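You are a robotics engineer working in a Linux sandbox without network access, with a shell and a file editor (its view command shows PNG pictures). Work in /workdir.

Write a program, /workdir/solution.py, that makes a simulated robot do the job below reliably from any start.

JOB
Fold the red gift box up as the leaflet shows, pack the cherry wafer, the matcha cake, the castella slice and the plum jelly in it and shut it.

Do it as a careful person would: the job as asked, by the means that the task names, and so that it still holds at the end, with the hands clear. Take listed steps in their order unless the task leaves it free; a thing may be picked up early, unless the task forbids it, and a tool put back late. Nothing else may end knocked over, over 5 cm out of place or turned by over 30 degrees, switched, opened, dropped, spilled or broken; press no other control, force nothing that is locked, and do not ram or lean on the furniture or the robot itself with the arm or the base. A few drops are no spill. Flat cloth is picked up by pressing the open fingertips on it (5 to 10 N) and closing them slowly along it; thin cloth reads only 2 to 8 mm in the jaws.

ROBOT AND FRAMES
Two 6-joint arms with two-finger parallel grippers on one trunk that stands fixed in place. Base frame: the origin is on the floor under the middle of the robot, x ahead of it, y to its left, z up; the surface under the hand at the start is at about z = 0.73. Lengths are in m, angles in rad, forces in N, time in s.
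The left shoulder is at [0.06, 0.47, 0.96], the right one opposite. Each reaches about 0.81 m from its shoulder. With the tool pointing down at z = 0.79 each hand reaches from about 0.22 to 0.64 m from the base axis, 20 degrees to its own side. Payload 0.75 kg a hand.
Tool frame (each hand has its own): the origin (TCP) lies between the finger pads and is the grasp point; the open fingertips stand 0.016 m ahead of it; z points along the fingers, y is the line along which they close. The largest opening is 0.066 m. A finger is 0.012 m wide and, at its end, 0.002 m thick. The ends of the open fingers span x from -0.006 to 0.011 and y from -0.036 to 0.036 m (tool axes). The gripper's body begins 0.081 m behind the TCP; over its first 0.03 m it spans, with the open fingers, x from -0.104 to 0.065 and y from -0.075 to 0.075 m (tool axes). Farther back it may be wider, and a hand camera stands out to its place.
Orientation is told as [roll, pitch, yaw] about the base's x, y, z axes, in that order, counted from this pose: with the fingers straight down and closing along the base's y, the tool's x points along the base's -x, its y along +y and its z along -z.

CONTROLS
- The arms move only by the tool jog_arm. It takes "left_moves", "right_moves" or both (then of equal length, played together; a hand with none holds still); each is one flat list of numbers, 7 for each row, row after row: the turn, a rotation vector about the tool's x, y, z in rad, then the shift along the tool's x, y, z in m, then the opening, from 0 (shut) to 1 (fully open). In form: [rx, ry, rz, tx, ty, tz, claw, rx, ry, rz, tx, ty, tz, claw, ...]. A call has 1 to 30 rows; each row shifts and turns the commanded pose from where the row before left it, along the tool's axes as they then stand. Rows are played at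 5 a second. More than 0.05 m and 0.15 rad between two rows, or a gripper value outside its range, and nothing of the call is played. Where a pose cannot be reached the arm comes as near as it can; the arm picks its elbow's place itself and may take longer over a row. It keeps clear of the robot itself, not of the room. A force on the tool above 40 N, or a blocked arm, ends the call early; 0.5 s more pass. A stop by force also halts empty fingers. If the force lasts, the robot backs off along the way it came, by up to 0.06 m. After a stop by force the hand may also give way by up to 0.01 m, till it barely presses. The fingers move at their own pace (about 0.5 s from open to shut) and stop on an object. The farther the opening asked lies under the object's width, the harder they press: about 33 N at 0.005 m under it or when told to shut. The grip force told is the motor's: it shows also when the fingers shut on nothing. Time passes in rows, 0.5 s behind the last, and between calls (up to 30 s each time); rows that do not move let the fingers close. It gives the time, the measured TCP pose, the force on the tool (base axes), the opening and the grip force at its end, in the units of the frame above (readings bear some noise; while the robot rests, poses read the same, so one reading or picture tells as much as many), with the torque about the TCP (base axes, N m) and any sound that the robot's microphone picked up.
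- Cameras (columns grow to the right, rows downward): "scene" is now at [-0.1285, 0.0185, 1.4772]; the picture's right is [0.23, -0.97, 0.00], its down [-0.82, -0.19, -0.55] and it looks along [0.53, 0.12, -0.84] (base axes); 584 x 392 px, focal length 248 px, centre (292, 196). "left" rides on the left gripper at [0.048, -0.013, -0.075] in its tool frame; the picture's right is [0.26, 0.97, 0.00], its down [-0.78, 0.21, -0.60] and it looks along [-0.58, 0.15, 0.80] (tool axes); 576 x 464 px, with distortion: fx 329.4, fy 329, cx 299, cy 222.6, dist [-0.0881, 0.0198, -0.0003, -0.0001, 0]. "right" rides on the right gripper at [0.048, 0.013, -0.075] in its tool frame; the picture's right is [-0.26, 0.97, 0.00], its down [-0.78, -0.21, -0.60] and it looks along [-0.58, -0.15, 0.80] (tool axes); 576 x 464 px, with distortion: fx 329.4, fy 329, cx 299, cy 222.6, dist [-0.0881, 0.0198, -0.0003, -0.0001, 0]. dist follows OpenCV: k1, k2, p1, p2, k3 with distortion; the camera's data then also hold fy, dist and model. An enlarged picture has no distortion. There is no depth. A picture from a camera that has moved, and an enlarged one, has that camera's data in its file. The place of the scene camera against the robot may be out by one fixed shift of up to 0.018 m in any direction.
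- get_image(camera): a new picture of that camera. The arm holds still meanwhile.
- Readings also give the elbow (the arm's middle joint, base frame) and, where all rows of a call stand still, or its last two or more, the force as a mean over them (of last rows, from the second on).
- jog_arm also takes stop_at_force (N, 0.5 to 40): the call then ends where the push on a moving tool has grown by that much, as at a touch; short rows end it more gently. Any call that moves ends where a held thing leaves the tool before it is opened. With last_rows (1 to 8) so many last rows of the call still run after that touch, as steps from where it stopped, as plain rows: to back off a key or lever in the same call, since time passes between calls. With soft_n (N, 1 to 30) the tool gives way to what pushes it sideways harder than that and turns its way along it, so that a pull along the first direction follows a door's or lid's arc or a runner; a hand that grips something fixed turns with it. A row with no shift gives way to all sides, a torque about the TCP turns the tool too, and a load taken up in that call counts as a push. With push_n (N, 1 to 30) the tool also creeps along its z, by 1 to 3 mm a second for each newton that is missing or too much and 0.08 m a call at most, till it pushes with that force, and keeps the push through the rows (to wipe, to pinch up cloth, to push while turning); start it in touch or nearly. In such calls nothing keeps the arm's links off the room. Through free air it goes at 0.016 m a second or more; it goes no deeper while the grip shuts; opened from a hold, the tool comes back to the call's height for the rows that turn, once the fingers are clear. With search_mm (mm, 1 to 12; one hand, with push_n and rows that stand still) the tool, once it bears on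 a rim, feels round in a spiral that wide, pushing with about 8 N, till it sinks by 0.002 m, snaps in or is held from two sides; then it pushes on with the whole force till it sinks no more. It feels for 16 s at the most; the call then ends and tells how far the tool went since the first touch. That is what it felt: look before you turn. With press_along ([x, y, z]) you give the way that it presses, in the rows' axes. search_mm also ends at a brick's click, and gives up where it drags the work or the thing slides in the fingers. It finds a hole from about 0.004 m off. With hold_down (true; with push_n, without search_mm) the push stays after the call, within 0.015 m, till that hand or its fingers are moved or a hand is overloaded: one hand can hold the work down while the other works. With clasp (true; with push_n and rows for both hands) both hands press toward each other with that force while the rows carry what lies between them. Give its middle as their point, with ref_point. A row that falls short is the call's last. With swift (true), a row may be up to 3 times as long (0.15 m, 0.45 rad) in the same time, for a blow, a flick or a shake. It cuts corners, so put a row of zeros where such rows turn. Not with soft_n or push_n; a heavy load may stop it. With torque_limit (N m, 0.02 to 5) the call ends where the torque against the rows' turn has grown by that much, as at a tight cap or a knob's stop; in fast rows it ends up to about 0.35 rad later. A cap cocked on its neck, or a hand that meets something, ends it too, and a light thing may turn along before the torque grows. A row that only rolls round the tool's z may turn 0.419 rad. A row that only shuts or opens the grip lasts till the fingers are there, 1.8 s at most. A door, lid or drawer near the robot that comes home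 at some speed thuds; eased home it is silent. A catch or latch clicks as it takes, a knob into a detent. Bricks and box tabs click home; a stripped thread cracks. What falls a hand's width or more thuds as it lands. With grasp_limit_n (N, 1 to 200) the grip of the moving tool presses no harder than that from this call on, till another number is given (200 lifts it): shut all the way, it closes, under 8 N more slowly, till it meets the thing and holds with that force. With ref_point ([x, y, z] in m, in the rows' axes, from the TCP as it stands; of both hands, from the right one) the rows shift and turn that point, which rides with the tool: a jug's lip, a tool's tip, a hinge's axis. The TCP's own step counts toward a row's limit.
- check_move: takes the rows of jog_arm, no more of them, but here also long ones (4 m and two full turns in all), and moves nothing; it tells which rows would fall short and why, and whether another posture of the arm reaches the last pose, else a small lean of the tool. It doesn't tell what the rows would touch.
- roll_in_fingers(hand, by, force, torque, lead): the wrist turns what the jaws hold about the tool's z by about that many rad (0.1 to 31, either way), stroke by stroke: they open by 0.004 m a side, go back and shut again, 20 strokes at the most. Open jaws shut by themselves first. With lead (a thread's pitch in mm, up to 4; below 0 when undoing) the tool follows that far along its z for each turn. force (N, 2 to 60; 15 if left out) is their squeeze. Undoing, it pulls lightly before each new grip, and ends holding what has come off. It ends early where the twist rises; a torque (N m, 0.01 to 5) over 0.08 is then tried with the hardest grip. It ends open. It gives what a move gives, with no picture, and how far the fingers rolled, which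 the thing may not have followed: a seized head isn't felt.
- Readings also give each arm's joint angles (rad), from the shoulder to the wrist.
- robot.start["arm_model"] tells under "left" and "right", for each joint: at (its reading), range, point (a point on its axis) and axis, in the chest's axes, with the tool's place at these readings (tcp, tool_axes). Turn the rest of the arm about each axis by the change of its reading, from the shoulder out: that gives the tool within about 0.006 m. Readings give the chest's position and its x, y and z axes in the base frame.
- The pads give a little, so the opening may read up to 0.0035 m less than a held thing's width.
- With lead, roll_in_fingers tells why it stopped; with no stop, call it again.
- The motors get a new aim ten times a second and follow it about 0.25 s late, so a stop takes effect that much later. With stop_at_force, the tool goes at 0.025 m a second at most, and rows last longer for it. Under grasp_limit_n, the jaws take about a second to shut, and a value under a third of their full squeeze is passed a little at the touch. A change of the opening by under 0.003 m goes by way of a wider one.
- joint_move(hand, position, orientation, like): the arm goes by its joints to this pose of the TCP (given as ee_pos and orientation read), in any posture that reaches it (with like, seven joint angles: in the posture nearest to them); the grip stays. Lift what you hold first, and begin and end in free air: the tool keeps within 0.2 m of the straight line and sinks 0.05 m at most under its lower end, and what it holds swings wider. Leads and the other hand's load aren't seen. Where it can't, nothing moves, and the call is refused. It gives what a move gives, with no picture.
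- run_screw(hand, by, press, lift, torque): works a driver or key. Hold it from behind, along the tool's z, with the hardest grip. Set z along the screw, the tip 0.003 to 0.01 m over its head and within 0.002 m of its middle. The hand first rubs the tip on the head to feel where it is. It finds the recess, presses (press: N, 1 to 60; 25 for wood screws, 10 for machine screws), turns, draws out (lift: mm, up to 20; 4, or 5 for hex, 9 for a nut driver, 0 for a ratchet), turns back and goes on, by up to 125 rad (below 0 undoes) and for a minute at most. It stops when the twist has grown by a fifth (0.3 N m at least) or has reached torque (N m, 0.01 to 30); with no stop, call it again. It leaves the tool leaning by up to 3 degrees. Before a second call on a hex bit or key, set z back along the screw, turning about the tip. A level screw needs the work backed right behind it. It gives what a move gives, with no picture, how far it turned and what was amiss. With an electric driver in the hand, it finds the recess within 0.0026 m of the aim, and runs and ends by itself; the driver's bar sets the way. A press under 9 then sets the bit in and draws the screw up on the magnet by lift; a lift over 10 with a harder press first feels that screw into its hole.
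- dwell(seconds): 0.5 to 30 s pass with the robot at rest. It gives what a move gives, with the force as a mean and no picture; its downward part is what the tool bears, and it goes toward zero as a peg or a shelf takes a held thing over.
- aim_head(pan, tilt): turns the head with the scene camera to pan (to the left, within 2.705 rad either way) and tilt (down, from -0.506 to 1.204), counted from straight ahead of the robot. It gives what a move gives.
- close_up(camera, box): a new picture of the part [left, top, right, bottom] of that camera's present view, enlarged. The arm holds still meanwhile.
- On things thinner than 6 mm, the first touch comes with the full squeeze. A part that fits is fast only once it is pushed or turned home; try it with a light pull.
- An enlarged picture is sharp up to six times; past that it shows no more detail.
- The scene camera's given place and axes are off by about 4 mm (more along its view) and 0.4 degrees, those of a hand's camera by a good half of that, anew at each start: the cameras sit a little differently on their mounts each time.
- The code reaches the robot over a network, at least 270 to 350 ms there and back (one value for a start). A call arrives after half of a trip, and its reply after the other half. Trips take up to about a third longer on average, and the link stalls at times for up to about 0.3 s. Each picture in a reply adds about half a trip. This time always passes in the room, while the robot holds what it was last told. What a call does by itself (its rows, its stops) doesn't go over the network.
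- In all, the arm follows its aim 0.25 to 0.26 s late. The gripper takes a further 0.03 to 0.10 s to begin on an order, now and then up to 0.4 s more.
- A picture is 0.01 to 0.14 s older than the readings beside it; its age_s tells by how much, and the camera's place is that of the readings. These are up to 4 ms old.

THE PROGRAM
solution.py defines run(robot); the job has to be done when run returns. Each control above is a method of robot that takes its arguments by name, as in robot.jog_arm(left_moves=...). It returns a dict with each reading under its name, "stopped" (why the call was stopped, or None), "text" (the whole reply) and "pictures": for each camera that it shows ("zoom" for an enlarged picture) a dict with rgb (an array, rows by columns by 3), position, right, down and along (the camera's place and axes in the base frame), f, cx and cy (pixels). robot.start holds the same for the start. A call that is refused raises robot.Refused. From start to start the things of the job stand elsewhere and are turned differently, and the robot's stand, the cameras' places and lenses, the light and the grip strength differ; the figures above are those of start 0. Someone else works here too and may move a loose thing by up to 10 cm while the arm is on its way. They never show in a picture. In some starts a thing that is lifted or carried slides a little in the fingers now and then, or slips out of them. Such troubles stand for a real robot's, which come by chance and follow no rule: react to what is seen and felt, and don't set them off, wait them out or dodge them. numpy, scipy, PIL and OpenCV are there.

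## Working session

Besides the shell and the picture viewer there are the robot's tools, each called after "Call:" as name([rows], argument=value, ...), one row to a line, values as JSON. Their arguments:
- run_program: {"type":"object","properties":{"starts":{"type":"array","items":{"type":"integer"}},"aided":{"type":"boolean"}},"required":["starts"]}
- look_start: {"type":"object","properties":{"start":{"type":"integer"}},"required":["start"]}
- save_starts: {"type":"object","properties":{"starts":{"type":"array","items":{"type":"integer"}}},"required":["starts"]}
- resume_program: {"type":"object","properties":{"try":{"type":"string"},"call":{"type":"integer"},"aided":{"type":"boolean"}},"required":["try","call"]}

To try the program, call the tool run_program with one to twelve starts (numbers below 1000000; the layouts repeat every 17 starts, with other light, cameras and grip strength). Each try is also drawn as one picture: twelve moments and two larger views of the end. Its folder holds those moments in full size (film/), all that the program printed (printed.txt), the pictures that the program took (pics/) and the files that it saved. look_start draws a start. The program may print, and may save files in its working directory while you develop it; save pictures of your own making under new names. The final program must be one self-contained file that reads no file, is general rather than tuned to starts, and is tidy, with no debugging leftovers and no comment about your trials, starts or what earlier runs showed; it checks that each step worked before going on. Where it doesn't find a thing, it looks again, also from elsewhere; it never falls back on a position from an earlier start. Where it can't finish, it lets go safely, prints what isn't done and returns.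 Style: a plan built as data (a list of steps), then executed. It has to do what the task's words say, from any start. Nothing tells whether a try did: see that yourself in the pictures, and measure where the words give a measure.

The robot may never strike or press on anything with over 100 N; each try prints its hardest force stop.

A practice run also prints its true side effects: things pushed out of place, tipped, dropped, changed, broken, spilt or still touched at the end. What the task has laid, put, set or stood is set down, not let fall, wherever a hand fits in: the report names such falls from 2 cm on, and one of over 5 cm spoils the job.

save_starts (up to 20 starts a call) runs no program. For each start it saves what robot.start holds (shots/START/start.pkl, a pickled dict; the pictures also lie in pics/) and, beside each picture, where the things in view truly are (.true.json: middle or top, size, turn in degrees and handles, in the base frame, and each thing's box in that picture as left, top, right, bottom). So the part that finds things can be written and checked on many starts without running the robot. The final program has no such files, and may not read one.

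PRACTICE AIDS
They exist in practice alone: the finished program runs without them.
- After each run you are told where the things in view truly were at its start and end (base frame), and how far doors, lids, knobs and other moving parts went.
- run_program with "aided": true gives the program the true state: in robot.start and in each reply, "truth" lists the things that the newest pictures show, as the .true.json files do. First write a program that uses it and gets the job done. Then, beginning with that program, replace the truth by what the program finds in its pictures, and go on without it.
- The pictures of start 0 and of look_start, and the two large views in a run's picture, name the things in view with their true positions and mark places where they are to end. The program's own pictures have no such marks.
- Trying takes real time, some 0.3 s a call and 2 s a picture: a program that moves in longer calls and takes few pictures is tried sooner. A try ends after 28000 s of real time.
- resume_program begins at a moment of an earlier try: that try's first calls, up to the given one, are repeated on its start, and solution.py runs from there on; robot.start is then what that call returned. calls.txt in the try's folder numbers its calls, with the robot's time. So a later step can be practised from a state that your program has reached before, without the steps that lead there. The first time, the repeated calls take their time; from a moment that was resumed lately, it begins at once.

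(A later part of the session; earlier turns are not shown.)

```bash
cd /workdir; cat src/k_pack.py; cat src/f_sight.py
```

```text
from j_steps import *  # DEV
import pickle  # DEV
# ----------------------------------------------------------------- packing

GRIP = 12                   # N with which a sweet is held
MARGIN = 20 * MM            # by which a carried sweet clears what it passes
GLIMPSED, SEEN, FLAT = 0.2, 0.45, 0.8       # scores from which a sweet is worth a look, is seen, and surely lies flat
SWEET_LEANS = (0, -20, 20)


def sweet_way(name, middle, across, lean):
    """The open jaws round a sweet with this middle, closing along a level line."""
    across = unit(across * (1, 1, 0) + 1e-6)
    along = np.cross(UP, across)
    rot = axes(along * sind(lean) - UP * cosd(lean), across)
    return Way(middle - 4.5 * MM * UP + 6 * MM * sind(lean) * along, rot, min(SWEETS[name].width * MM + 0.018, JAW))


def level_widths(name, find):
    """The most nearly level lines along which the jaws can span a sweet."""
    widths = find.rot.T[:1 + (SWEETS[name].width == SWEETS[name].length)]
    return widths[np.abs(widths[:, 2]) < np.abs(widths[:, 2]).min() + 0.2]


def on_edge(name, find):
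    """Whether a sweet stands so that the jaws cannot span it."""
    return abs(level_widths(name, find)[0, 2]) > 0.55


def slot(box, name):
    """Where a sweet's middle is to be in the box."""
    sweet = SWEETS[name]
    v = 35 if sweet.hand == box.lid_hand else sweet.length / 2 - 59
    return box.point(sweet.u, v, (CARD + THICK / 2) / MM)


def putting(box, name, facing, lean):
    return sweet_way(name, slot(box, name), facing * box.basis[:, 0], lean)


def hanging(name, find, grip, rot):
    """The corners of a held sweet, counted from the fingertips, once the hand has turned to these axes."""
    return (sweet_corners(name, find.middle, find.rot) - grip.p) @ grip.rot @ rot.T


def setting(box, name, find, grip, rot):
    """The waypoint at which a held sweet touches the floor of the box so that, let go, it lies at its place."""
    corners, along = hanging(name, find, grip, rot), np.cross(UP, rot[:, 1])
    middle, low = corners.mean(0), corners[corners[:, 2].argmin()]
    lie = (middle - low) @ along
    rest = vec(*middle[:2], low[2] + THICK / 2) + (np.sign(lie) * SWEETS[name].length * MM / 2 - lie) * along
    return Way(slot(box, name) - rest, rot, speed=0.03)


class Packer(Folder):
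    """The steps that put the sweets into the box."""

    def look_closely(self, name, point):
        return spot_sweet(self.close_up(point + vec((0.06, 0.06, 0.01), (-0.06, -0.06, -0.01))), name, point)

    def find_sweet(self, name):
        """The scene camera looks for a sweet; failing that, each hand's camera, from its rest and over the table."""
        guesses = sweet_guesses(self.picture("scene"), name, self.room.outline)
        find = best_find(self.look_closely(name, guess) for guess in guesses)
        for hand, y in product(HANDS, (0.43, 0.15)):
            if find.score > SEEN:
                break
            self.hands.swing(hand, [self.rest_way(hand).but(p=vec(0.32, SIDE[hand] * y, 0.96))])
            view = self.picture(hand)
            guesses = sweet_guesses(view, name, self.room.outline)
            find = best_find([find, *(spot_sweet(view, name, guess) for guess in guesses)])
            self.rest(hand)
        if find.score < GLIMPSED:
            raise Trouble("the %s is not to be seen" % name)
        return find

    def survey(self, hand, name, find):
        """A hand's camera looks at a sweet from several sides, to tell whether it is tilted or lies on something."""
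        views, aim = [], vec(*find.middle[:2], LYING + 0.01)
        for roll in (-70, 0, 70):
            rot = leaning(self.hands[hand], aim, 12, 0, roll)
            self.hands.swing(hand, [Way(aim - rot @ vec(-0.04, 0, 0.11), rot, JAW)])
            views.append(self.picture(hand))
            views[-1].hidden |= self.box.hides(views[-1], aim)
        fit = fit_sweet(views, name, aim)
        pickle.dump((views, name, aim, self.robot.last.get('truth')), open('s%d.pkl' % self.robot.n, 'wb'))  # DEV
        if fit.score < SEEN:
            raise Trouble("the %s is not where it was" % name)
        print('  survey', round(fit.score, 2), np.round((fit.middle - find.middle) * 1e3), np.round(fit.rot[2], 2))  # DEV
        if abs(fit.rot[2, 2]) > cosd(15) and fit.middle[2] < LYING + 0.008:
            return best_find(spot_sweet(view, name, vec(*fit.middle[:2], LYING)) for view in views)
        return fit

    def packed(self, name):
        """Whether a sweet is seen lying at its place in the box, clear of where the flap comes down."""
        find = self.look_closely(name, slot(self.box, name))
        off = self.box.basis.T @ (find.middle - slot(self.box, name))
        print('  packed?', name, round(find.score, 2), np.round(self.box.basis.T @ (find.middle - slot(self.box, name)) * 1e3))  # DEV
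        return find.score > 0.55 and np.linalg.norm(off) < 0.014 and off[1] > -0.0075

    def check_sweets(self):
        """Pack anew a sweet that has been shoved from its place."""
        for name in SWEETS:
            if not self.packed(name):
                self.pack(name)
                raise Trouble("the %s had left its place" % name)

    def clearance(self, points):
        """How far points on the table are from the card that stands up."""
        rim = self.box.rim(16)
        return cdist(np.array(points)[:, :2], rim[rim[:, 2] > TABLE + 0.015, :2]).min(1)

    def carriage(self, name, find, grip, rot):
        """The path that takes a held sweet to its place in the box, no higher than it must."""
        place, rim = setting(self.box, name, find, grip, rot), self.box.rim(16)
        ways = [grip.towards(place, s) for s in np.linspace(0, 1, 15)]
        near = cdist([way.p[:2] for way in ways], rim[:, :2]) < 0.045 + np.linalg.norm(place.p - grip.p) / 14
        tops = np.maximum.accumulate(np.where(near, rim[:, 2], LYING + THICK / 2).max(1))
        return [way.but(p=vec(*way.p[:2], top + MARGIN - hanging(name, find, grip, way.rot)[:, 2].min()), gap=0.0,
                        speed=0.15) for way, top in zip(ways, tops)] + [place]

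    def fetching(self, hand, name, find):
        """The easiest path to look at a sweet, take it and put it into the box."""
        def path(across, lean, *put):
            grip = sweet_way(name, find.middle, across, lean)
            look = grip.but(grip.rot @ vec(0.015, 0, -0.095))
            return [look, grip, *self.carriage(name, find, grip, putting(self.box, name, *put).rot)]

        def cost(path):
            grip, spin = path[1], path[-1].rot @ path[1].rot.T
            fingers = [grip.p + side * grip.gap / 2 * grip.rot[:, 1] for side in BOTH]
            tilt = np.arccos(min(abs(spin[2] @ find.rot[:, 2]), 1.0))
            return (self.hands[hand].postures(*poses(path))[1].min() + 6 * tilt + np.hypot(*grip.rot[:2, 2])
                    + excess(np.linalg.norm(turn_of(spin)), 0.5, 3.0)
                    + excess(self.clearance(fingers).min(), 0.025, 0.012))

        lines = find.rot.T[2:] if on_edge(name, find) else level_widths(name, find)
        takes = [side * line for side in BOTH for line in lines]
        return min((path(*option) for option in product(takes, SWEET_LEANS, BOTH, SWEET_LEANS)), key=cost)

    def pack(self, name):
        find = self.find_sweet(name)
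        hand = HANDS[int(find.middle[1] < 0)]
        self.stage((Move(hand, lambda box, *put: [putting(box, name, *put)], BOTH, SWEET_LEANS),))
        for _ in range(3):
            self.approach(hand, self.fetching(hand, name, find))
            before, find = find, spot_sweet(self.picture(hand), name, find.middle)
            print('  sweet', name, round(before.score, 2), round(find.score, 2), np.round((find.middle - before.middle) * 1e3))  # DEV
            if np.linalg.norm(find.middle - before.middle) < 0.008 or find.score < GLIMPSED:
                break
        if find.score < FLAT or self.failures:
            find = self.survey(hand, name, find)
        path = self.fetching(hand, name, find)
        self.approach(hand, path)
        try:
            if self.grasp(hand, name, find, path[1]):
                return self.carry(hand, name, find, path[-1].rot)
        finally:
            self.set_down(hand, path[1], path[-1])
        if on_edge(name, find) and abs(find.rot[2, 2]) < 0.4 and self.failures % 4 != 3:
            self.topple(hand, name, find, path[1].rot)
        elif abs(find.rot[2, 2]) < cosd(15) or self.clearance([find.middle])[0] < 0.045 or self.failures > 2:
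            self.nudge(hand, name, find, path[1].rot)
        raise Trouble("the jaws could not take the %s" % name)

    def sink(self, hand, goal):
        """Lower a hand to a waypoint in short steps, making up for how it trails; gives by how much it is barred."""
        arm = self.hands[hand]
        self.hands.move({hand: [goal.but(p=vec(*goal.p[:2], max(goal.p[2] + 0.065, LYING + 0.07))),
                                goal.but(0.048 * UP, speed=0.06)]})
        trail = np.clip(arm.way.p - arm.tip()[0], -8 * MM, 8 * MM) * (0.7, 0.7, 1)
        for height in (0.034, 0.022, 0.01, 0.0, 0.0):
            self.hands.move({hand: goal.but(height * UP + trail, speed=0.06)})
            short = arm.tip()[0][2] - goal.p[2] - height
            print('    sink', height, np.round(trail * 1e3, 1), np.round((arm.tip()[0] - goal.p - height * UP) * 1e3, 1))  # DEV
            if short > 8 * MM or not height and short < 2.5 * MM:
                break
            trail -= 0.5 * short * UP
        return short + height

    def grasp(self, hand, name, find, grip):
        """Take a sweet, higher up if the tray's rim bars a finger; tells whether the jaws hold it across its width."""
        arm = self.hands[hand]
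        if on_edge(name, find):
            return False
        barred = self.sink(hand, grip.but(MM * UP))
        if barred > 7 * MM:
            return False
        if barred > 4 * MM:
            self.hands.move({hand: arm.way.but(p=vec(*arm.way.p[:2], arm.tip()[0][2] + MM))})
        self.hands.move({hand: [arm.way.but(gap=0.0)] * 3}, grasp_limit_n=GRIP)
        self.st('grip', hand)  # DEV
        if arm.width < 5 * MM:
            raise Trouble("the %s is not where it was" % name)
        return self.grips(hand, name)

    def grips(self, hand, name):
        return abs(self.hands[hand].width - SWEETS[name].width * MM) < 5 * MM

    def carry(self, hand, name, find, rot):
        """Take a held sweet over the box, see how it hangs in the jaws by then, and lower it to its place."""
        arm = self.hands[hand]
        grip = Way(*arm.tip())
        find = find._replace(middle=find.middle + grip.rot[:, 1] * (grip.rot[:, 1] @ (grip.p - find.middle)))
        *over, place = self.carriage(name, find, grip, rot)
        self.hands.move({hand: over}, carrying=True)
        self.st('leg', hand)  # DEV
        if not self.grips(hand, name):
            raise Trouble("the %s slipped in the %s hand" % (name, hand))
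        view, now = self.picture(hand), Way(*arm.tip())
        middle = now.p + hanging(name, find, grip, now.rot).mean(0)
        seen = spot_sweet(view, name, middle)
        print('  held', round(seen.score, 2), np.round(self.box.basis.T @ (seen.middle - middle) * 1e3))  # DEV
        if seen.score > SEEN and abs(find.rot[2, 2]) > cosd(15):
            along = np.cross(UP, rot[:, 1])
            place = place.but(along * (along @ (middle - seen.middle)))
        self.hands.move({hand: [place.but(p=vec(*place.p[:2], arm.way.p[2]), speed=0.1),
                                place.but(0.015 * UP, speed=0.1), place]}, carrying=True)
        self.st('leg', hand)  # DEV

    def roomiest(self, point, ways):
        """The one of some directions from a point that leads away from the card; others get their turn on failures."""
        room = np.minimum(self.clearance(point + 0.04 * ways), 0.06)
        room[3 * self.failures % len(room)] += 0.008
        return ways[room.argmax()]

    def nudge(self, hand, name, find, rot):
        """The fingertips come down on a sweet and draw it towards free room; only a little if a tray may come along."""
        far = 0.04 if self.clearance([find.middle])[0] < 0.09 else 0.012
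        towards = self.roomiest(find.middle, turns(UP, np.radians(np.arange(0, 360, 45))) @ rot[:, 1])
        top = sweet_corners(name, find.middle, find.rot)[:, 2].max()
        self.sink(hand, Way(vec(*find.middle[:2], top - 0.01), rot, 0.012))
        self.hands.move({hand: self.hands[hand].way.but(far * towards, speed=0.04)})
        self.st('nudged', hand)  # DEV

    def topple(self, hand, name, find, rot):
        """The jaws pinch a sweet that stands on edge and lean it towards free room, until it will lie down there."""
        towards = self.roomiest(find.middle, np.outer(BOTH, rot[:, 1]))
        heights = sweet_corners(name, find.middle, find.rot)[:, 2]
        self.sink(hand, Way(vec(*find.middle[:2], heights.max() - 0.014), rot, 0.036))
        grip, foot = self.hands[hand].way.but(gap=0.0), vec(*find.middle[:2], heights.min()) + towards * THICK / 2
        self.hands.move({hand: [grip] * 5 + [grip.turned(foot, np.cross(UP, towards) * a) for a in (0.35, 0.7)]},
                        grasp_limit_n=GRIP)
        self.st('leant', hand)  # DEV
        self.let_go(hand)
        self.st('toppled', hand)  # DEV

    def set_down(self, hand, *places):
        """Open the jaws; what they still hold high up is first taken to the nearest of some places."""
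        arm = self.hands[hand]
        goal = min(places, key=lambda way: np.linalg.norm(way.p - arm.way.p)).but(gap=0.0, speed=0.05)
        if arm.way.gap < 0.01 and arm.way.p[2] > goal.p[2] + 0.015:
            self.wait(2.0)          # jaws that have lost their sweet take a while to shut
            if arm.width > 0.015:
                self.hands.move({hand: [goal.but(p=vec(*goal.p[:2], arm.way.p[2])), goal]})
        free = arm.way.but(gap=min(max(arm.width, 0.02) + 0.01, JAW))
        self.hands.move({hand: [free] * 4 + [free.but(p=vec(*free.p[:2], CLEAR - 0.03), speed=0.1)]}, grasp_limit_n=200)
from f_box import *  # DEV
# --------------------------------------------- finding the part-folded box

UTMOST = 104                                    # degrees: no crease rests farther bent than this
SHADES = 24                                     # kinds of pixel: so many shades of red, then these three
GREEN, CREAM, ELSE = SHADES, SHADES + 1, SHADES + 2
BARE, CUT = len(PANELS), len(PANELS) + 1        # parts of a drawing: each panel's face, then these two
SHADING = 0.5 * np.minimum(np.abs(np.subtract.outer(*[np.arange(SHADES)] * 2)) / 4, 1)
PLAIN = np.clip(np.arange(SHADES) / 6 - 0.6, 0.1, 1)    # the darkest reds may be the card's shadow on the table
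MISMATCH = np.array([[0.0] * SHADES + [1.0, 1.4, 0.3]] * len(PANELS)
                    + [[*PLAIN, 0.0, 1.1, 0.3], [0.6] * SHADES + [1.0, 0.0, 0.25]])


def cut_edges(name):
    """Which edges of a panel's outline are cut, not creased."""
    outline = np.array(PANELS[name][3])
    middles = (outline + np.roll(outline, -1, 0)) / 2
    creases = [(point, out) for other, (parent, point, out, _) in PANELS.items() if parent and name in (other, parent)]
    return np.all([np.abs((middles - point) @ out) > 2 for point, out in creases], 0)


CUTS = [cut_edges(name) for name in PANELS]


def table_green(view):
    """Mask of what has the table's green."""
    tint = np.log((view.smooth[..., 1] + 8) / (view.smooth[..., 0] + 8))
    light = view.smooth[..., 1]
    bright = (light > 0.6 * np.percentile(light, 90)) & ~view.card()
    if not bright.any():
        return bright
    return (tint > 0.45 * np.median(tint[bright])) & (light > 0.42 * np.median(light[bright]))


class Sight:
    """Fits a box to a picture by drawing it and counting the pixels that don't suit their part of the drawing."""

    def __init__(self, view):
        self.view = view
        green, yellow = table_green(view) & ~sweet_mask(view, "matcha cake"), view.smooth[..., :2].sum(2)
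        cream = yellow > 1.06 * cv2.morphologyEx(yellow, cv2.MORPH_OPEN, np.ones((9, 9)))
        shade = np.clip(np.log(view.smooth[..., 0] / 255 + 1e-3) / 0.09 + SHADES, 0, SHADES - 1)
        self.kinds = np.select([view.card(), green, cream & (yellow > 0.55 * np.percentile(yellow, 90))],
                               [shade, GREEN, CREAM], ELSE).astype(np.uint8)

    def back_to_front(self, corners, normals):
        """An order of the panels in which none hides a later one."""
        heights = np.stack([(outline @ normals.T).T[:, [0] * (8 - len(outline)) + list(range(len(outline)))]
                            for outline in corners], 1)
        heights -= np.diagonal(heights[..., 0])[:, None, None]
        over = (heights.min(2) > -2.5 * MM) | (heights.max(2) < 2.5 * MM).T
        waits, order = (over & ~over.T).astype(int), []
        for _ in corners:
            order.append(np.argmin(waits.sum(0)))
            waits[order[-1]] = 0
            waits[order[-1], order[-1]] = 99
        return order

    def draw(self, box):
        drawing = np.full(self.kinds.shape, BARE, np.uint8)
        corners = [box.outline(name) for name in PANELS]
        normals = np.array([box.frame(name)[0][:, 2] for name in PANELS])
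        normals *= np.sign(((self.view.place - [outline[0] for outline in corners]) * normals).sum(1))[:, None]
        for k in self.back_to_front(corners, normals):
            slab = corners[k] + normals[k] * vec(1, -1)[:, None, None] * CARD / 2
            face, back = np.round((self.view.project(slab) - 0.5) * 16).astype(np.int32)
            cv2.fillConvexPoly(drawing, cv2.convexHull(np.vstack([face, back])), int(k), 8, 4)
            for a in np.flatnonzero(CUTS[k]) - len(face):
                cv2.fillConvexPoly(drawing, np.array([face[a], face[a + 1], back[a + 1], back[a]]), CUT, 8, 4)
            cv2.fillConvexPoly(drawing, face, int(k), 8, 4)
        return drawing

    def counts(self, box):
        return cv2.calcHist([self.draw(box), self.kinds], [0, 1], None, MISMATCH.shape,
                            [0, MISMATCH.shape[0], 0, MISMATCH.shape[1]])

    def cost(self, box):
        counts = self.counts(box)
        return (counts * MISMATCH).sum() + (counts[:BARE, :SHADES] @ SHADING).min(1).sum()

    def misfit(self, box):
        """The share of the box's pixels that show the table, or card just beside it."""
        drawn = (self.draw(box) != BARE).astype(np.uint8)
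        beside = cv2.dilate(drawn, np.ones((15, 15))) > drawn
        wrong = ((drawn > 0) & (self.kinds == GREEN)).sum() + (beside & (self.kinds > 6) & (self.kinds < SHADES)).sum()
        return wrong / drawn.sum() if drawn.any() else 1.0

    def search(self, box, spread):
        """The box shifted, and turned by up to so many degrees, to where its outline covers the red best."""
        def small(mask):
            return cv2.resize(mask.astype(np.float32), None, fx=0.5, fy=0.5, interpolation=cv2.INTER_AREA)

        red, middle, best = small(self.kinds < SHADES), box.point(0, 60), (0.0, box)
        red = cv2.copyMakeBorder(red, *[40] * 4, cv2.BORDER_CONSTANT)
        for angle in np.radians(np.arange(-spread, spread + 1, 4)):
            turned = box.at(box.place + (0, 0, angle))
            turned = turned.moved(middle - turned.point(0, 60))
            shape = small(self.draw(turned) != BARE)
            shape = (2 * shape - cv2.dilate(shape, np.ones((7, 7)))) / max(shape.sum(), 1)
            x, y, w, h = cv2.boundingRect((shape != 0).astype(np.uint8))
            if w:
                _, score, _, at = cv2.minMaxLoc(cv2.matchTemplate(red, shape[y:y + h, x:x + w], cv2.TM_CCORR))
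                if score > best[0]:
                    pixel = self.view.project(middle) + 2 * (vec(*at) - (x, y) - 40)
                    best = (score, turned.moved(self.view.on_level(pixel, TABLE) - middle))
        return best[1]

    def scan(self, box, names):
        """The box where it lies, with some creases at the angles that suit the picture best."""
        return min((box.bent(dict(zip(names, angles))) for angles in product(range(0, 91, 15), repeat=len(names))),
                   key=self.cost)

    def edge_shifts(self, box, other):
        """How far, in pixels, points on the cut edges move across these edges from one drawing to another."""
        shifts = []
        for name, cut in zip(PANELS, CUTS):
            ends, moved = (self.view.project(each.outline(name)) for each in (box, other))
            along, move = np.roll(ends, -1, 0) - ends, moved - ends
            across = along[:, ::-1] * (1, -1) / np.sqrt(np.linalg.norm(along, axis=1, keepdims=True) + 1e-9)
            shifts += [((move + s * (np.roll(move, -1, 0) - move)) * across).sum(1)[cut] for s in (0.2, 0.8)]
        return np.concatenate(shifts)

    def fit(self, box, loose, scanned=()):
        """The box's place and the angles of the loose creases; the scanned ones may be at any angle."""
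        first = np.r_[box.place, [box.angles[name] for name in loose]]
        trust = np.array([0.0] * 3 + [1.5 if name in scanned else 5.0 for name in loose])
        units = np.r_[MM, MM, 0.006, [2.0] * len(loose)]

        def made(x):
            return Box(box.side, x[:3], {**box.angles, **dict(zip(loose, x[3:]))})

        def cost(x):
            return self.cost(made(x)) + trust @ np.abs(x - first) + 1e3 * np.maximum(x[3:] - UTMOST, 0).sum()

        def coupled(x, count):
            """Steps of one of the first so many values each, which the others make up for as well as they can."""
            jac = np.stack([self.edge_shifts(made(x), made(x + step)) for step in np.diag(units)[:count]], 1)
            spread = np.linalg.inv(jac.T @ jac + np.diag(1 + 20 * trust[:count]))
            return np.pad(spread / np.diag(spread)[:, None], ((0, 0), (0, len(x) - count))) * units

        def sweep(x, names, reach):
            for name in names:
                k, least = 3 + loose.index(name), -45 if "ear" in name.split() else 0
                angles = np.arange(max(x[k] - reach, least), min(x[k] + reach, UTMOST), 2)
                x = min([x] + [np.r_[x[:k], a, x[k + 1:]] for a in angles], key=cost)
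            return x

        def refine(x, sizes):
            return descend(cost, x, [*coupled(x, len(x)), *np.diag(units)], sizes)

        sides = [name for name in ("near side", "far side") if name in loose and box.angles[name] > 10]
        x = descend(cost, first, [*coupled(first, 3), *np.diag(units)[:3]], (4, 2, 1))
        for _ in range(2):
            x = refine(sweep(sweep(x, scanned, 150), sides, 24), (2, 1))
        kick = np.r_[3 * MM * np.cos(x[2]), 3 * MM * np.sin(x[2]), np.zeros(len(x) - 2)]
        x = min([x] + [refine(sweep(x + s * kick, sides, 10), (1,)) for s in (1, -1) if sides], key=cost)
        return made(refine(x, (0.5,)))
```

```bash
cd /workdir; cat src/c_vision.py; cat runs/086_start133/printed.txt; sed -n 650,710p runs/086_start133/calls.txt | cut -c1-160
```

```text
from b_arm import *  # DEV
# ----------------------------------------------------------------- cameras

class View:
    """A picture with its camera."""

    def __init__(self, picture):
        self.rgb = np.asarray(picture["rgb"])
        self.place = np.array(picture["position"], float)
        self.rot = Rotation.from_matrix(np.stack([picture[k] for k in ("right", "down", "along")], 1)).as_matrix()
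        self.focal = vec(picture["f"], picture.get("fy", picture["f"]))
        self.centre = vec(picture["cx"], picture["cy"])
        self.dist = np.array(picture.get("dist", np.zeros(5)), float)
        self.told = (self.place, self.rot)
        self.size = vec(self.rgb.shape[1], self.rgb.shape[0])
        self.hidden = np.zeros(self.rgb.shape[:2], bool)
        rgb = cv2.GaussianBlur(self.rgb.astype(np.float32), (0, 0), 0.7)
        self.red = rgb[..., 0] - rgb[..., 1:].max(2)
        self.smooth = rgb

    def project(self, points, pose=None):
        place, rot = pose or (self.place, self.rot)
        local = (np.asarray(points) - place) @ rot
        flat = local[..., :2] / np.maximum(local[..., 2:], 1e-3)
        r2 = np.minimum((flat ** 2).sum(-1, keepdims=True), 3.0)
        return self.centre + self.focal * flat * (1 + self.dist[0] * r2 + self.dist[1] * r2 ** 2)

    def rays(self, pixels):
        bent = (np.asarray(pixels, float) - self.centre) / self.focal
        flat = bent
        for _ in range(8):
            r2 = (flat ** 2).sum(-1, keepdims=True)
            flat = bent / (1 + self.dist[0] * r2 + self.dist[1] * r2 ** 2)
        return np.concatenate([flat, np.ones_like(flat[..., :1])], -1) @ self.rot.T

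    def on_level(self, pixels, z):
        rays = self.rays(pixels)
        return self.place + rays * (z - self.place[2]) / rays[..., 2:]

    def sample(self, image, pixels, outside=np.nan):
        return map_coordinates(image, [pixels[..., 1] - 0.5, pixels[..., 0] - 0.5], order=1, cval=outside)

    def shows(self, pixels):
        inside = ((pixels > 2) & (pixels < self.size - 2)).all(-1)
        at = np.clip(pixels, 0, self.size - 1).astype(int)
        return inside & ~self.hidden[at[..., 1], at[..., 0]]

    def card(self):
        """Mask of what has the card's red."""
        r, g, b = np.moveaxis(self.smooth, 2, 0)
        return (self.red > np.maximum(0.27 * r, 11)) & (g - b < 0.3 * (r - b))


def nudged(pose, change):
    return pose[0] + change[:3], turn(change[3:]) @ pose[1]


def find_edges(view, pixels, normals, reach):
    """Along each outward normal, where red ends: the pixel, and whether there is such an edge."""
    steps = np.arange(-reach - 2, reach + 2.1, 0.5)
    profile = view.sample(view.red, pixels[:, None] + steps[:, None] * normals[:, None])
    drop, steps = np.nan_to_num(profile[:, :-4] - profile[:, 4:]), steps[2:-2]
    best, each = np.argmax(drop * (1 - 0.3 * np.abs(steps) / reach), 1), np.arange(len(pixels))
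    near = np.clip(best[:, None] + np.arange(-3, 4), 0, len(steps) - 1)
    weight = np.maximum(drop[each[:, None], near], 0) ** 2 + 1e-9
    found = pixels + normals * ((weight * steps[near]).sum(1) / weight.sum(1))[:, None]
    return found, (drop[each, best] > 22) & view.shows(found)


# --------------------------------------------------------------- the blank

# Half of the flat blank's outline and one of its slots, in mm: u across, v from the floor's middle to the lid.
OUTLINE = np.array([
    (70.8, 323.3), (82.4, 283.7), (87.9, 283.8), (88, 276.7), (127.3, 261.1), (127.3, 180.3), (118.7, 163.3),
    (108.6, 148.7), (99.6, 140.4), (93.4, 137.4), (87.9, 136.7), (87.9, 130.8), (91.7, 130.8), (91.7, 81),
    (95.1, 79), (95.1, 134.1), (127.9, 134.1), (138, 113.9), (138, 79), (139.9, 79), (139.9, -79), (138, -79),
    (138, -118.5), (128.1, -138.6), (95.2, -138.6), (95.2, -79), (92.5, -81), (93.4, -130), (89.3, -130),
    (86.3, -183.2), (68, -183.2), (66, -186.3), (34, -186.3), (32, -183.2)]) * MM
SLOT = np.array([(32.1, -72.9), (68.9, -72.9), (68.9, -77.5), (32.1, -77.5)]) * MM
BLANK = np.vstack([OUTLINE, OUTLINE[::-1] * (-1, 1)])


def along_edges(rings, pitch=5 * MM):
    """Points along closed polygons, with the outward normal at each."""
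    points, normals = [], []
    for ring in rings:
        for a, b in zip(ring, np.roll(ring, -1, 0)):
            n = int(np.linalg.norm(b - a) / pitch + 0.1)
            d = unit(b - a)
            points += [a + (b - a) * (k + 0.5) / n for k in range(n)]
            normals += [(-d[1], d[0])] * n
    return np.array(points), np.array(normals)


RIM, RIM_OUT = along_edges([BLANK, SLOT[::-1], SLOT * (-1, 1)])


def laid(place, flat, z=TABLE + CARD):
    """Points of the flat blank lying at place = (x, y, yaw)."""
    c, s = np.cos(place[2]), np.sin(place[2])
    return np.stack([place[0] + c * flat[..., 0] - s * flat[..., 1],
                     place[1] + s * flat[..., 0] + c * flat[..., 1], z + 0 * flat[..., 0]], -1)


def match_blank(view, pose, place, reach):
    """Match the blank's rim to edges in the picture: the rim points, their pixels, normals, and the count in view."""
    pixels = view.project(laid(place, RIM), pose)
    tangent = view.project(laid(place, RIM + RIM_OUT[:, ::-1] * (MM, -MM)), pose) - pixels
    outward = view.project(laid(place, RIM + RIM_OUT * MM), pose) - pixels
    normals = tangent[:, ::-1] * (-1, 1) / (np.linalg.norm(tangent, axis=1, keepdims=True) + 1e-9)
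    normals *= np.sign((normals * outward).sum(1, keepdims=True))
    found, good = find_edges(view, pixels, normals, reach)
    rays = laid(place, RIM) - pose[0]
    ahead = rays @ pose[1][:, 2] > 0.6 * np.linalg.norm(rays, axis=1)
    good &= ahead
    return RIM[good], found[good], normals[good], (view.shows(pixels) & ahead).sum()


def fit_blank(view, model, x, spread, reaches):
    """Fit x, for which model(x) gives the camera's pose and the blank's place, to the blank's rim.

    Gives x, its information matrix, the number of rim points that agree, and their share of those in view."""
    first = np.array(x, float)
    for reach in reaches:
        rim, found, normals, seen = match_blank(view, *model(x), reach)
        if len(rim) < 12:
            return first, np.zeros((len(first),) * 2), 0, 0.0

        def gaps(x):
            pose, place = model(x)
            return ((view.project(laid(place, rim), pose) - found) * normals).sum(1)

        for _ in range(3):
            weight = 1 / np.hypot(max(0.4, reach / 5), gaps(x))
            x, info = solve(lambda x: np.r_[weight * gaps(x), (x - first) / spread], x, 1e-5, 1)
    agree = (np.abs(gaps(x)) < 1.0).sum()
    return x, info, agree, agree / max(seen, 1)


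def rough_blank(view):
    """Place of the flat blank, from the overlap of its shape with the red on the table."""
    cell = 4 * MM
    xs, ys = np.arange(0.05, 0.95, cell), np.arange(-0.65, 0.65, cell)
    grid = np.stack([*np.meshgrid(xs, ys), np.full((len(ys), len(xs)), TABLE + CARD)], -1)
    red = view.sample(view.card().astype(np.float32), view.project(grid), 0.0)
    half, best = 85, (0.0, None)
    red = cv2.copyMakeBorder(red, half, half, half, half, cv2.BORDER_CONSTANT)
    for yaw in np.radians(np.arange(0, 360, 3)):
        shape = np.zeros((2 * half + 1,) * 2, np.float32)
        cv2.fillPoly(shape, [np.round(laid((0, 0, yaw), BLANK)[:, :2] / cell + half).astype(np.int32)], 1.0)
        shape = (2 * shape - cv2.dilate(shape, np.ones((9, 9)))) / shape.sum()
        _, score, _, at = cv2.minMaxLoc(cv2.matchTemplate(red, shape, cv2.TM_CCORR))
        if score > best[0]:
            best = (score, vec(xs[at[0]], ys[at[1]], yaw))
    return best[1] if best[0] > 0.6 else None


# --------------------------------------------------------------- the table

class Room:
    """What is free on the table, from a scene picture and the outlines of the card that lies there."""

    CELL = 5 * MM
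    CORNER = vec(0.1, -0.75)
    LOW = 0.03                      # height of the trays with the sweets on them

    def __init__(self, view, outlines):
        xs, ys = (low + self.CELL * np.arange(n) for low, n in zip(self.CORNER, (160, 300)))
        x, y = np.meshgrid(xs, ys, indexing="ij")
        pixels = view.project(np.stack([x, y, np.full(x.shape, TABLE)], -1))
        rgb = np.stack([view.sample(view.smooth[..., k], pixels, 0.0) for k in range(3)], -1)
        card = np.zeros(x.shape, np.uint8)
        for outline in outlines:
            for covered in (outline, view.on_level(view.project(outline), TABLE)):
                cv2.fillPoly(card, [np.round((covered[:, :2] - self.CORNER) / self.CELL).astype(np.int32)[:, ::-1]], 1)
        card |= cv2.dilate(card, np.ones((7, 7))) & (view.sample(view.card().astype(np.float32), pixels, 0.0) > 0.5)
        card = cv2.dilate(card, np.ones((5, 5))) > 0
        middle = (np.abs(x - 0.47) < 0.13) & (np.abs(y) < 0.3) & ~card
        light = rgb.sum(-1)
        hue = (rgb[..., 1] - rgb[..., ::2].mean(-1)) / (light + 1)
        bare = np.abs(hue / np.median(hue[middle]) - 1) < 0.5
        bare &= (light > 0.5 * np.median(light[middle])) & (light < 1.35 * np.median(light[middle]))
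        rows = (bare | card)[:, np.abs(ys) < 0.25].mean(1) > 0.6
        self.front = xs[np.argmax(rows & np.roll(rows, -8))]
        tint = rgb[..., 1] / (rgb[..., 0] + 1)
        top = (bare & (tint > 0.9 * np.median(tint[middle])) & (x > self.front)).astype(np.uint8)
        top = cv2.morphologyEx(top, cv2.MORPH_OPEN, np.ones((7, 7)))
        self.outline = cv2.convexHull(np.float32(np.argwhere(top | card) * self.CELL + self.CORNER))
        things = cv2.morphologyEx((~bare & ~card & (x > self.front + 0.01)).astype(np.uint8), cv2.MORPH_OPEN,
                                  np.ones((3, 3)))
        self.to_any, self.to_tall = (self.CELL * cv2.distanceTransform(1 - mask, cv2.DIST_L2, 5)
                                     for mask in (things, things * (x > 0.62)))

    def gap(self, points, radius=0.0):
        """How far balls at these points stay from the things on the table."""
        cells = np.clip((points[..., :2] - self.CORNER) / self.CELL + 0.5, 0, np.subtract(self.to_any.shape, 1))
        at = tuple(np.moveaxis(cells.astype(int), -1, 0))
        over = np.maximum(points[..., 2] - TABLE - self.LOW, 0)
        return np.minimum(np.hypot(self.to_any[at], over), self.to_tall[at]) - radius


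# -------------------------------------------------------------- the sweets

# Width and length (mm); hues (degrees) and saturations of the wrapper; the side of the box that it goes to, and its u.
Sweet = namedtuple("Sweet", "width length hues saturations hand u")
# How well the pictures show a sweet (1 at best), its middle, and the axes of its width, length and thickness.
Find = namedtuple("Find", "score middle rot")
SWEETS = {
    "cherry wafer": Sweet(52, 52, (-60, 12), (0.0, 0.48), "left", -35),
    "matcha cake": Sweet(40, 60, (72, 122), (0.27, 1.0), "right", -35),
    "castella slice": Sweet(38, 62, (38, 70), (0.12, 1.0), "left", 36),
    "plum jelly": Sweet(46, 46, (245, 302), (0.15, 1.0), "right", 36),
}
THICK = 19 * MM                         # of each sweet
LYING = TABLE + 4 * MM + THICK / 2      # height of a sweet's middle on a tray
CUBE = np.array(list(product((-0.5, 0.5), repeat=3)))


def sweet_corners(name, middle, rot):
    return middle + CUBE * (SWEETS[name].width * MM, SWEETS[name].length * MM, THICK) @ rot.T


def sweet_mask(view, name, slack=0):
    """Mask of what has a sweet's colour, give or take some degrees of hue; a pale sweet may look white."""
    hue, saturation, light = np.moveaxis(cv2.cvtColor(view.smooth / 255, cv2.COLOR_RGB2HSV), 2, 0)
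    (first, last), (pale, deep) = SWEETS[name].hues + vec(-slack, slack), SWEETS[name].saturations
    mask = ((hue - first) % 360 < last - first) & (saturation > pale) & (saturation < deep)
    mask &= light > np.where(saturation > 0.28, 0.12 if slack else 0.24, 0.7)
    return mask | (pale == 0) & (saturation < 0.1) & (light > 0.9)


def from_above(view, name, xs, ys, z):
    """A sweet's mask on a level grid."""
    x, y = np.meshgrid(xs, ys)
    pixels = view.project(np.stack([x, y, np.full(x.shape, z)], -1))
    return view.sample(sweet_mask(view, name).astype(np.float32), pixels, 0.0)


def sweet_guesses(view, name, table):
    """Points within the table's outline where a picture shows a blob of a sweet's colour and size."""
    xs, ys = np.arange(0.18, 0.74, 4 * MM), np.arange(-0.74, 0.74, 4 * MM)
    seen = from_above(view, name, xs, ys, LYING + THICK / 2)
    blob = cv2.GaussianBlur(seen, (0, 0), 3) - 1.5 * cv2.blur(seen, (29, 29))
    peaks = np.argwhere((blob >= cv2.dilate(blob, np.ones((15, 15)))) & (blob > 0.08))
    points = [vec(xs[column], ys[row], LYING) for row, column in sorted(peaks, key=lambda at: -blob[tuple(at)])]
    return [p for p in points if p[0] < 0.63 and cv2.pointPolygonTest(table, tuple(p[:2]), True) > 0.02][:3]


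def spot_sweet(view, name, near):
    """A sweet that lies flat at the height of a point and within 45 mm of it, as one picture shows it."""
    offsets, top = np.arange(-100, 101) * MM, near + THICK / 2 * UP
    seen = cv2.morphologyEx(from_above(view, name, top[0] + offsets, top[1] + offsets, top[2]), cv2.MORPH_CLOSE,
                            np.ones((7, 7)))

    def match(rot):
        corners = view.on_level(view.project(sweet_corners(name, near, rot)), top[2]) - top
        hull = cv2.convexHull(np.round((corners[:, :2] / MM + 55) * 16).astype(np.int32))
        shape = cv2.fillConvexPoly(np.zeros((111, 111), np.float32), hull, 1.0, 8, 4)
        shape = (2 * shape - cv2.dilate(shape, np.ones((17, 17)))) / shape.sum()
        _, score, _, at = cv2.minMaxLoc(cv2.matchTemplate(seen, shape, cv2.TM_CCORR))
        return Find(score, near + (vec(*at, 0) - (45, 45, 0)) * MM, rot)

    rough = best_find(map(match, turns(UP, np.radians(np.arange(0, 180, 6)))))
    return best_find(map(match, turns(UP, np.radians(np.arange(-4, 5))) @ rough.rot))


def fit_sweet(views, name, near):
    """A sweet close to a point, however it lies, from its outline in pictures taken from several sides."""
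    shots, sights = [], []
    for view in views:
        close = np.zeros(view.hidden.shape, np.uint8)
        cv2.fillConvexPoly(close, cv2.convexHull(view.project(near + 0.11 * CUBE).astype(np.int32)), 1)
        seen = cv2.morphologyEx(close * sweet_mask(view, name), cv2.MORPH_OPEN, np.ones((3, 3)))
        seen = cv2.morphologyEx(seen, cv2.MORPH_CLOSE, np.ones((15, 15)))
        if seen.sum() > 300:
            unsure = view.hidden | sweet_mask(view, name, 18)       # its shaded faces take on the colours round it
            shots.append((view, np.where(seen, 1, 2 * unsure)[::2, ::2].astype(np.uint8), seen.sum() / 4))
            sights.append(np.cross(np.eye(3), unit(view.rays(np.argwhere(seen).mean(0)[::-1]))))
    if len(shots) < 2:
        return best_find([])

    def cost(x):
        corners, overlap = sweet_corners(name, x[:3], turn(x[3:])), 0.0
        for view, kinds, area in shots:
            hull = cv2.convexHull(np.round((view.project(corners) - 0.5) * 8).astype(np.int32))
            shape = cv2.fillConvexPoly(np.zeros_like(kinds), hull, 1, 8, 4)
            missing, found, _ = cv2.calcHist([kinds], [0], shape, [3], [0, 3]).ravel()
            overlap += found / (area + missing) / len(shots)
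        return 10 * max(TABLE - corners[:, 2].min(), 0) - overlap

    lines = np.concatenate([sight @ shot[0].place for sight, shot in zip(sights, shots)])
    middle = np.linalg.lstsq(np.vstack(sights), lines, rcond=None)[0]
    tilts = [vec(a, 0, 0) for a in range(0, 180, 30)] + [vec(0, a, 0) for a in (45, 90, 135)]
    starts = [np.r_[middle, turn_of(turn(np.radians(yaw) * UP) @ turn(np.radians(tilt)))]
              for yaw, tilt in product(range(0, 180, 20), tilts)]
    steps = np.diag([MM] * 3 + [0.03] * 3)
    x = min((descend(cost, x, steps, (4, 4, 2, 2, 1, 1)) for x in sorted(starts, key=cost)[:6]), key=cost)
    return Find(-cost(x), x[:3], turn(x[3:]))


def best_find(finds):
    return max(finds, key=lambda find: find.score, default=Find(0.0, None, None))
Could not yet loosen the near side: the pictures don't show it done.
Could not yet pack the cherry wafer: the cherry wafer is not where it was.
Could not yet pack the cherry wafer: the cherry wafer is not where it was.
Could not yet pack the cherry wafer: the cherry wafer is not where it was.
Could not yet pack the cherry wafer: the cherry wafer is not where it was.
Could not yet pack the cherry wafer: the cherry wafer is not where it was.
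Could not yet pack the cherry wafer: the cherry wafer is not where it was.
Could not yet pack the cherry wafer: the cherry wafer is not where it was.
Could not yet pack the cherry wafer: the cherry wafer is not where it was.
Could not yet pack the cherry wafer: the cherry wafer is not where it was.
Could not yet pack the cherry wafer: the cherry wafer is not where it was.
Stopped: the cherry wafer is not where it was. Not done: pack the cherry wafer; pack the matcha cake; pack the castella slice; pack the plum jelly; leave all sweets in their places; leave the near back ear square; leave the far back ear square; raise the back wall; shut the lid.
650 1638.9 s close_up
651 1639.4 s get_image
652 1642.1 s jog_arm
653 1642.4 s get_image
654 1645.2 s jog_arm
655 1645.6 s get_image
656 1649.7 s jog_arm
657 1650.0 s get_image
658 1654.2 s jog_arm
659 1654.5 s get_image
660 1656.1 s jog_arm
661 1660.0 s jog_arm
662 1660.4 s get_image
663 1660.9 s close_up
664 1662.8 s close_up
```

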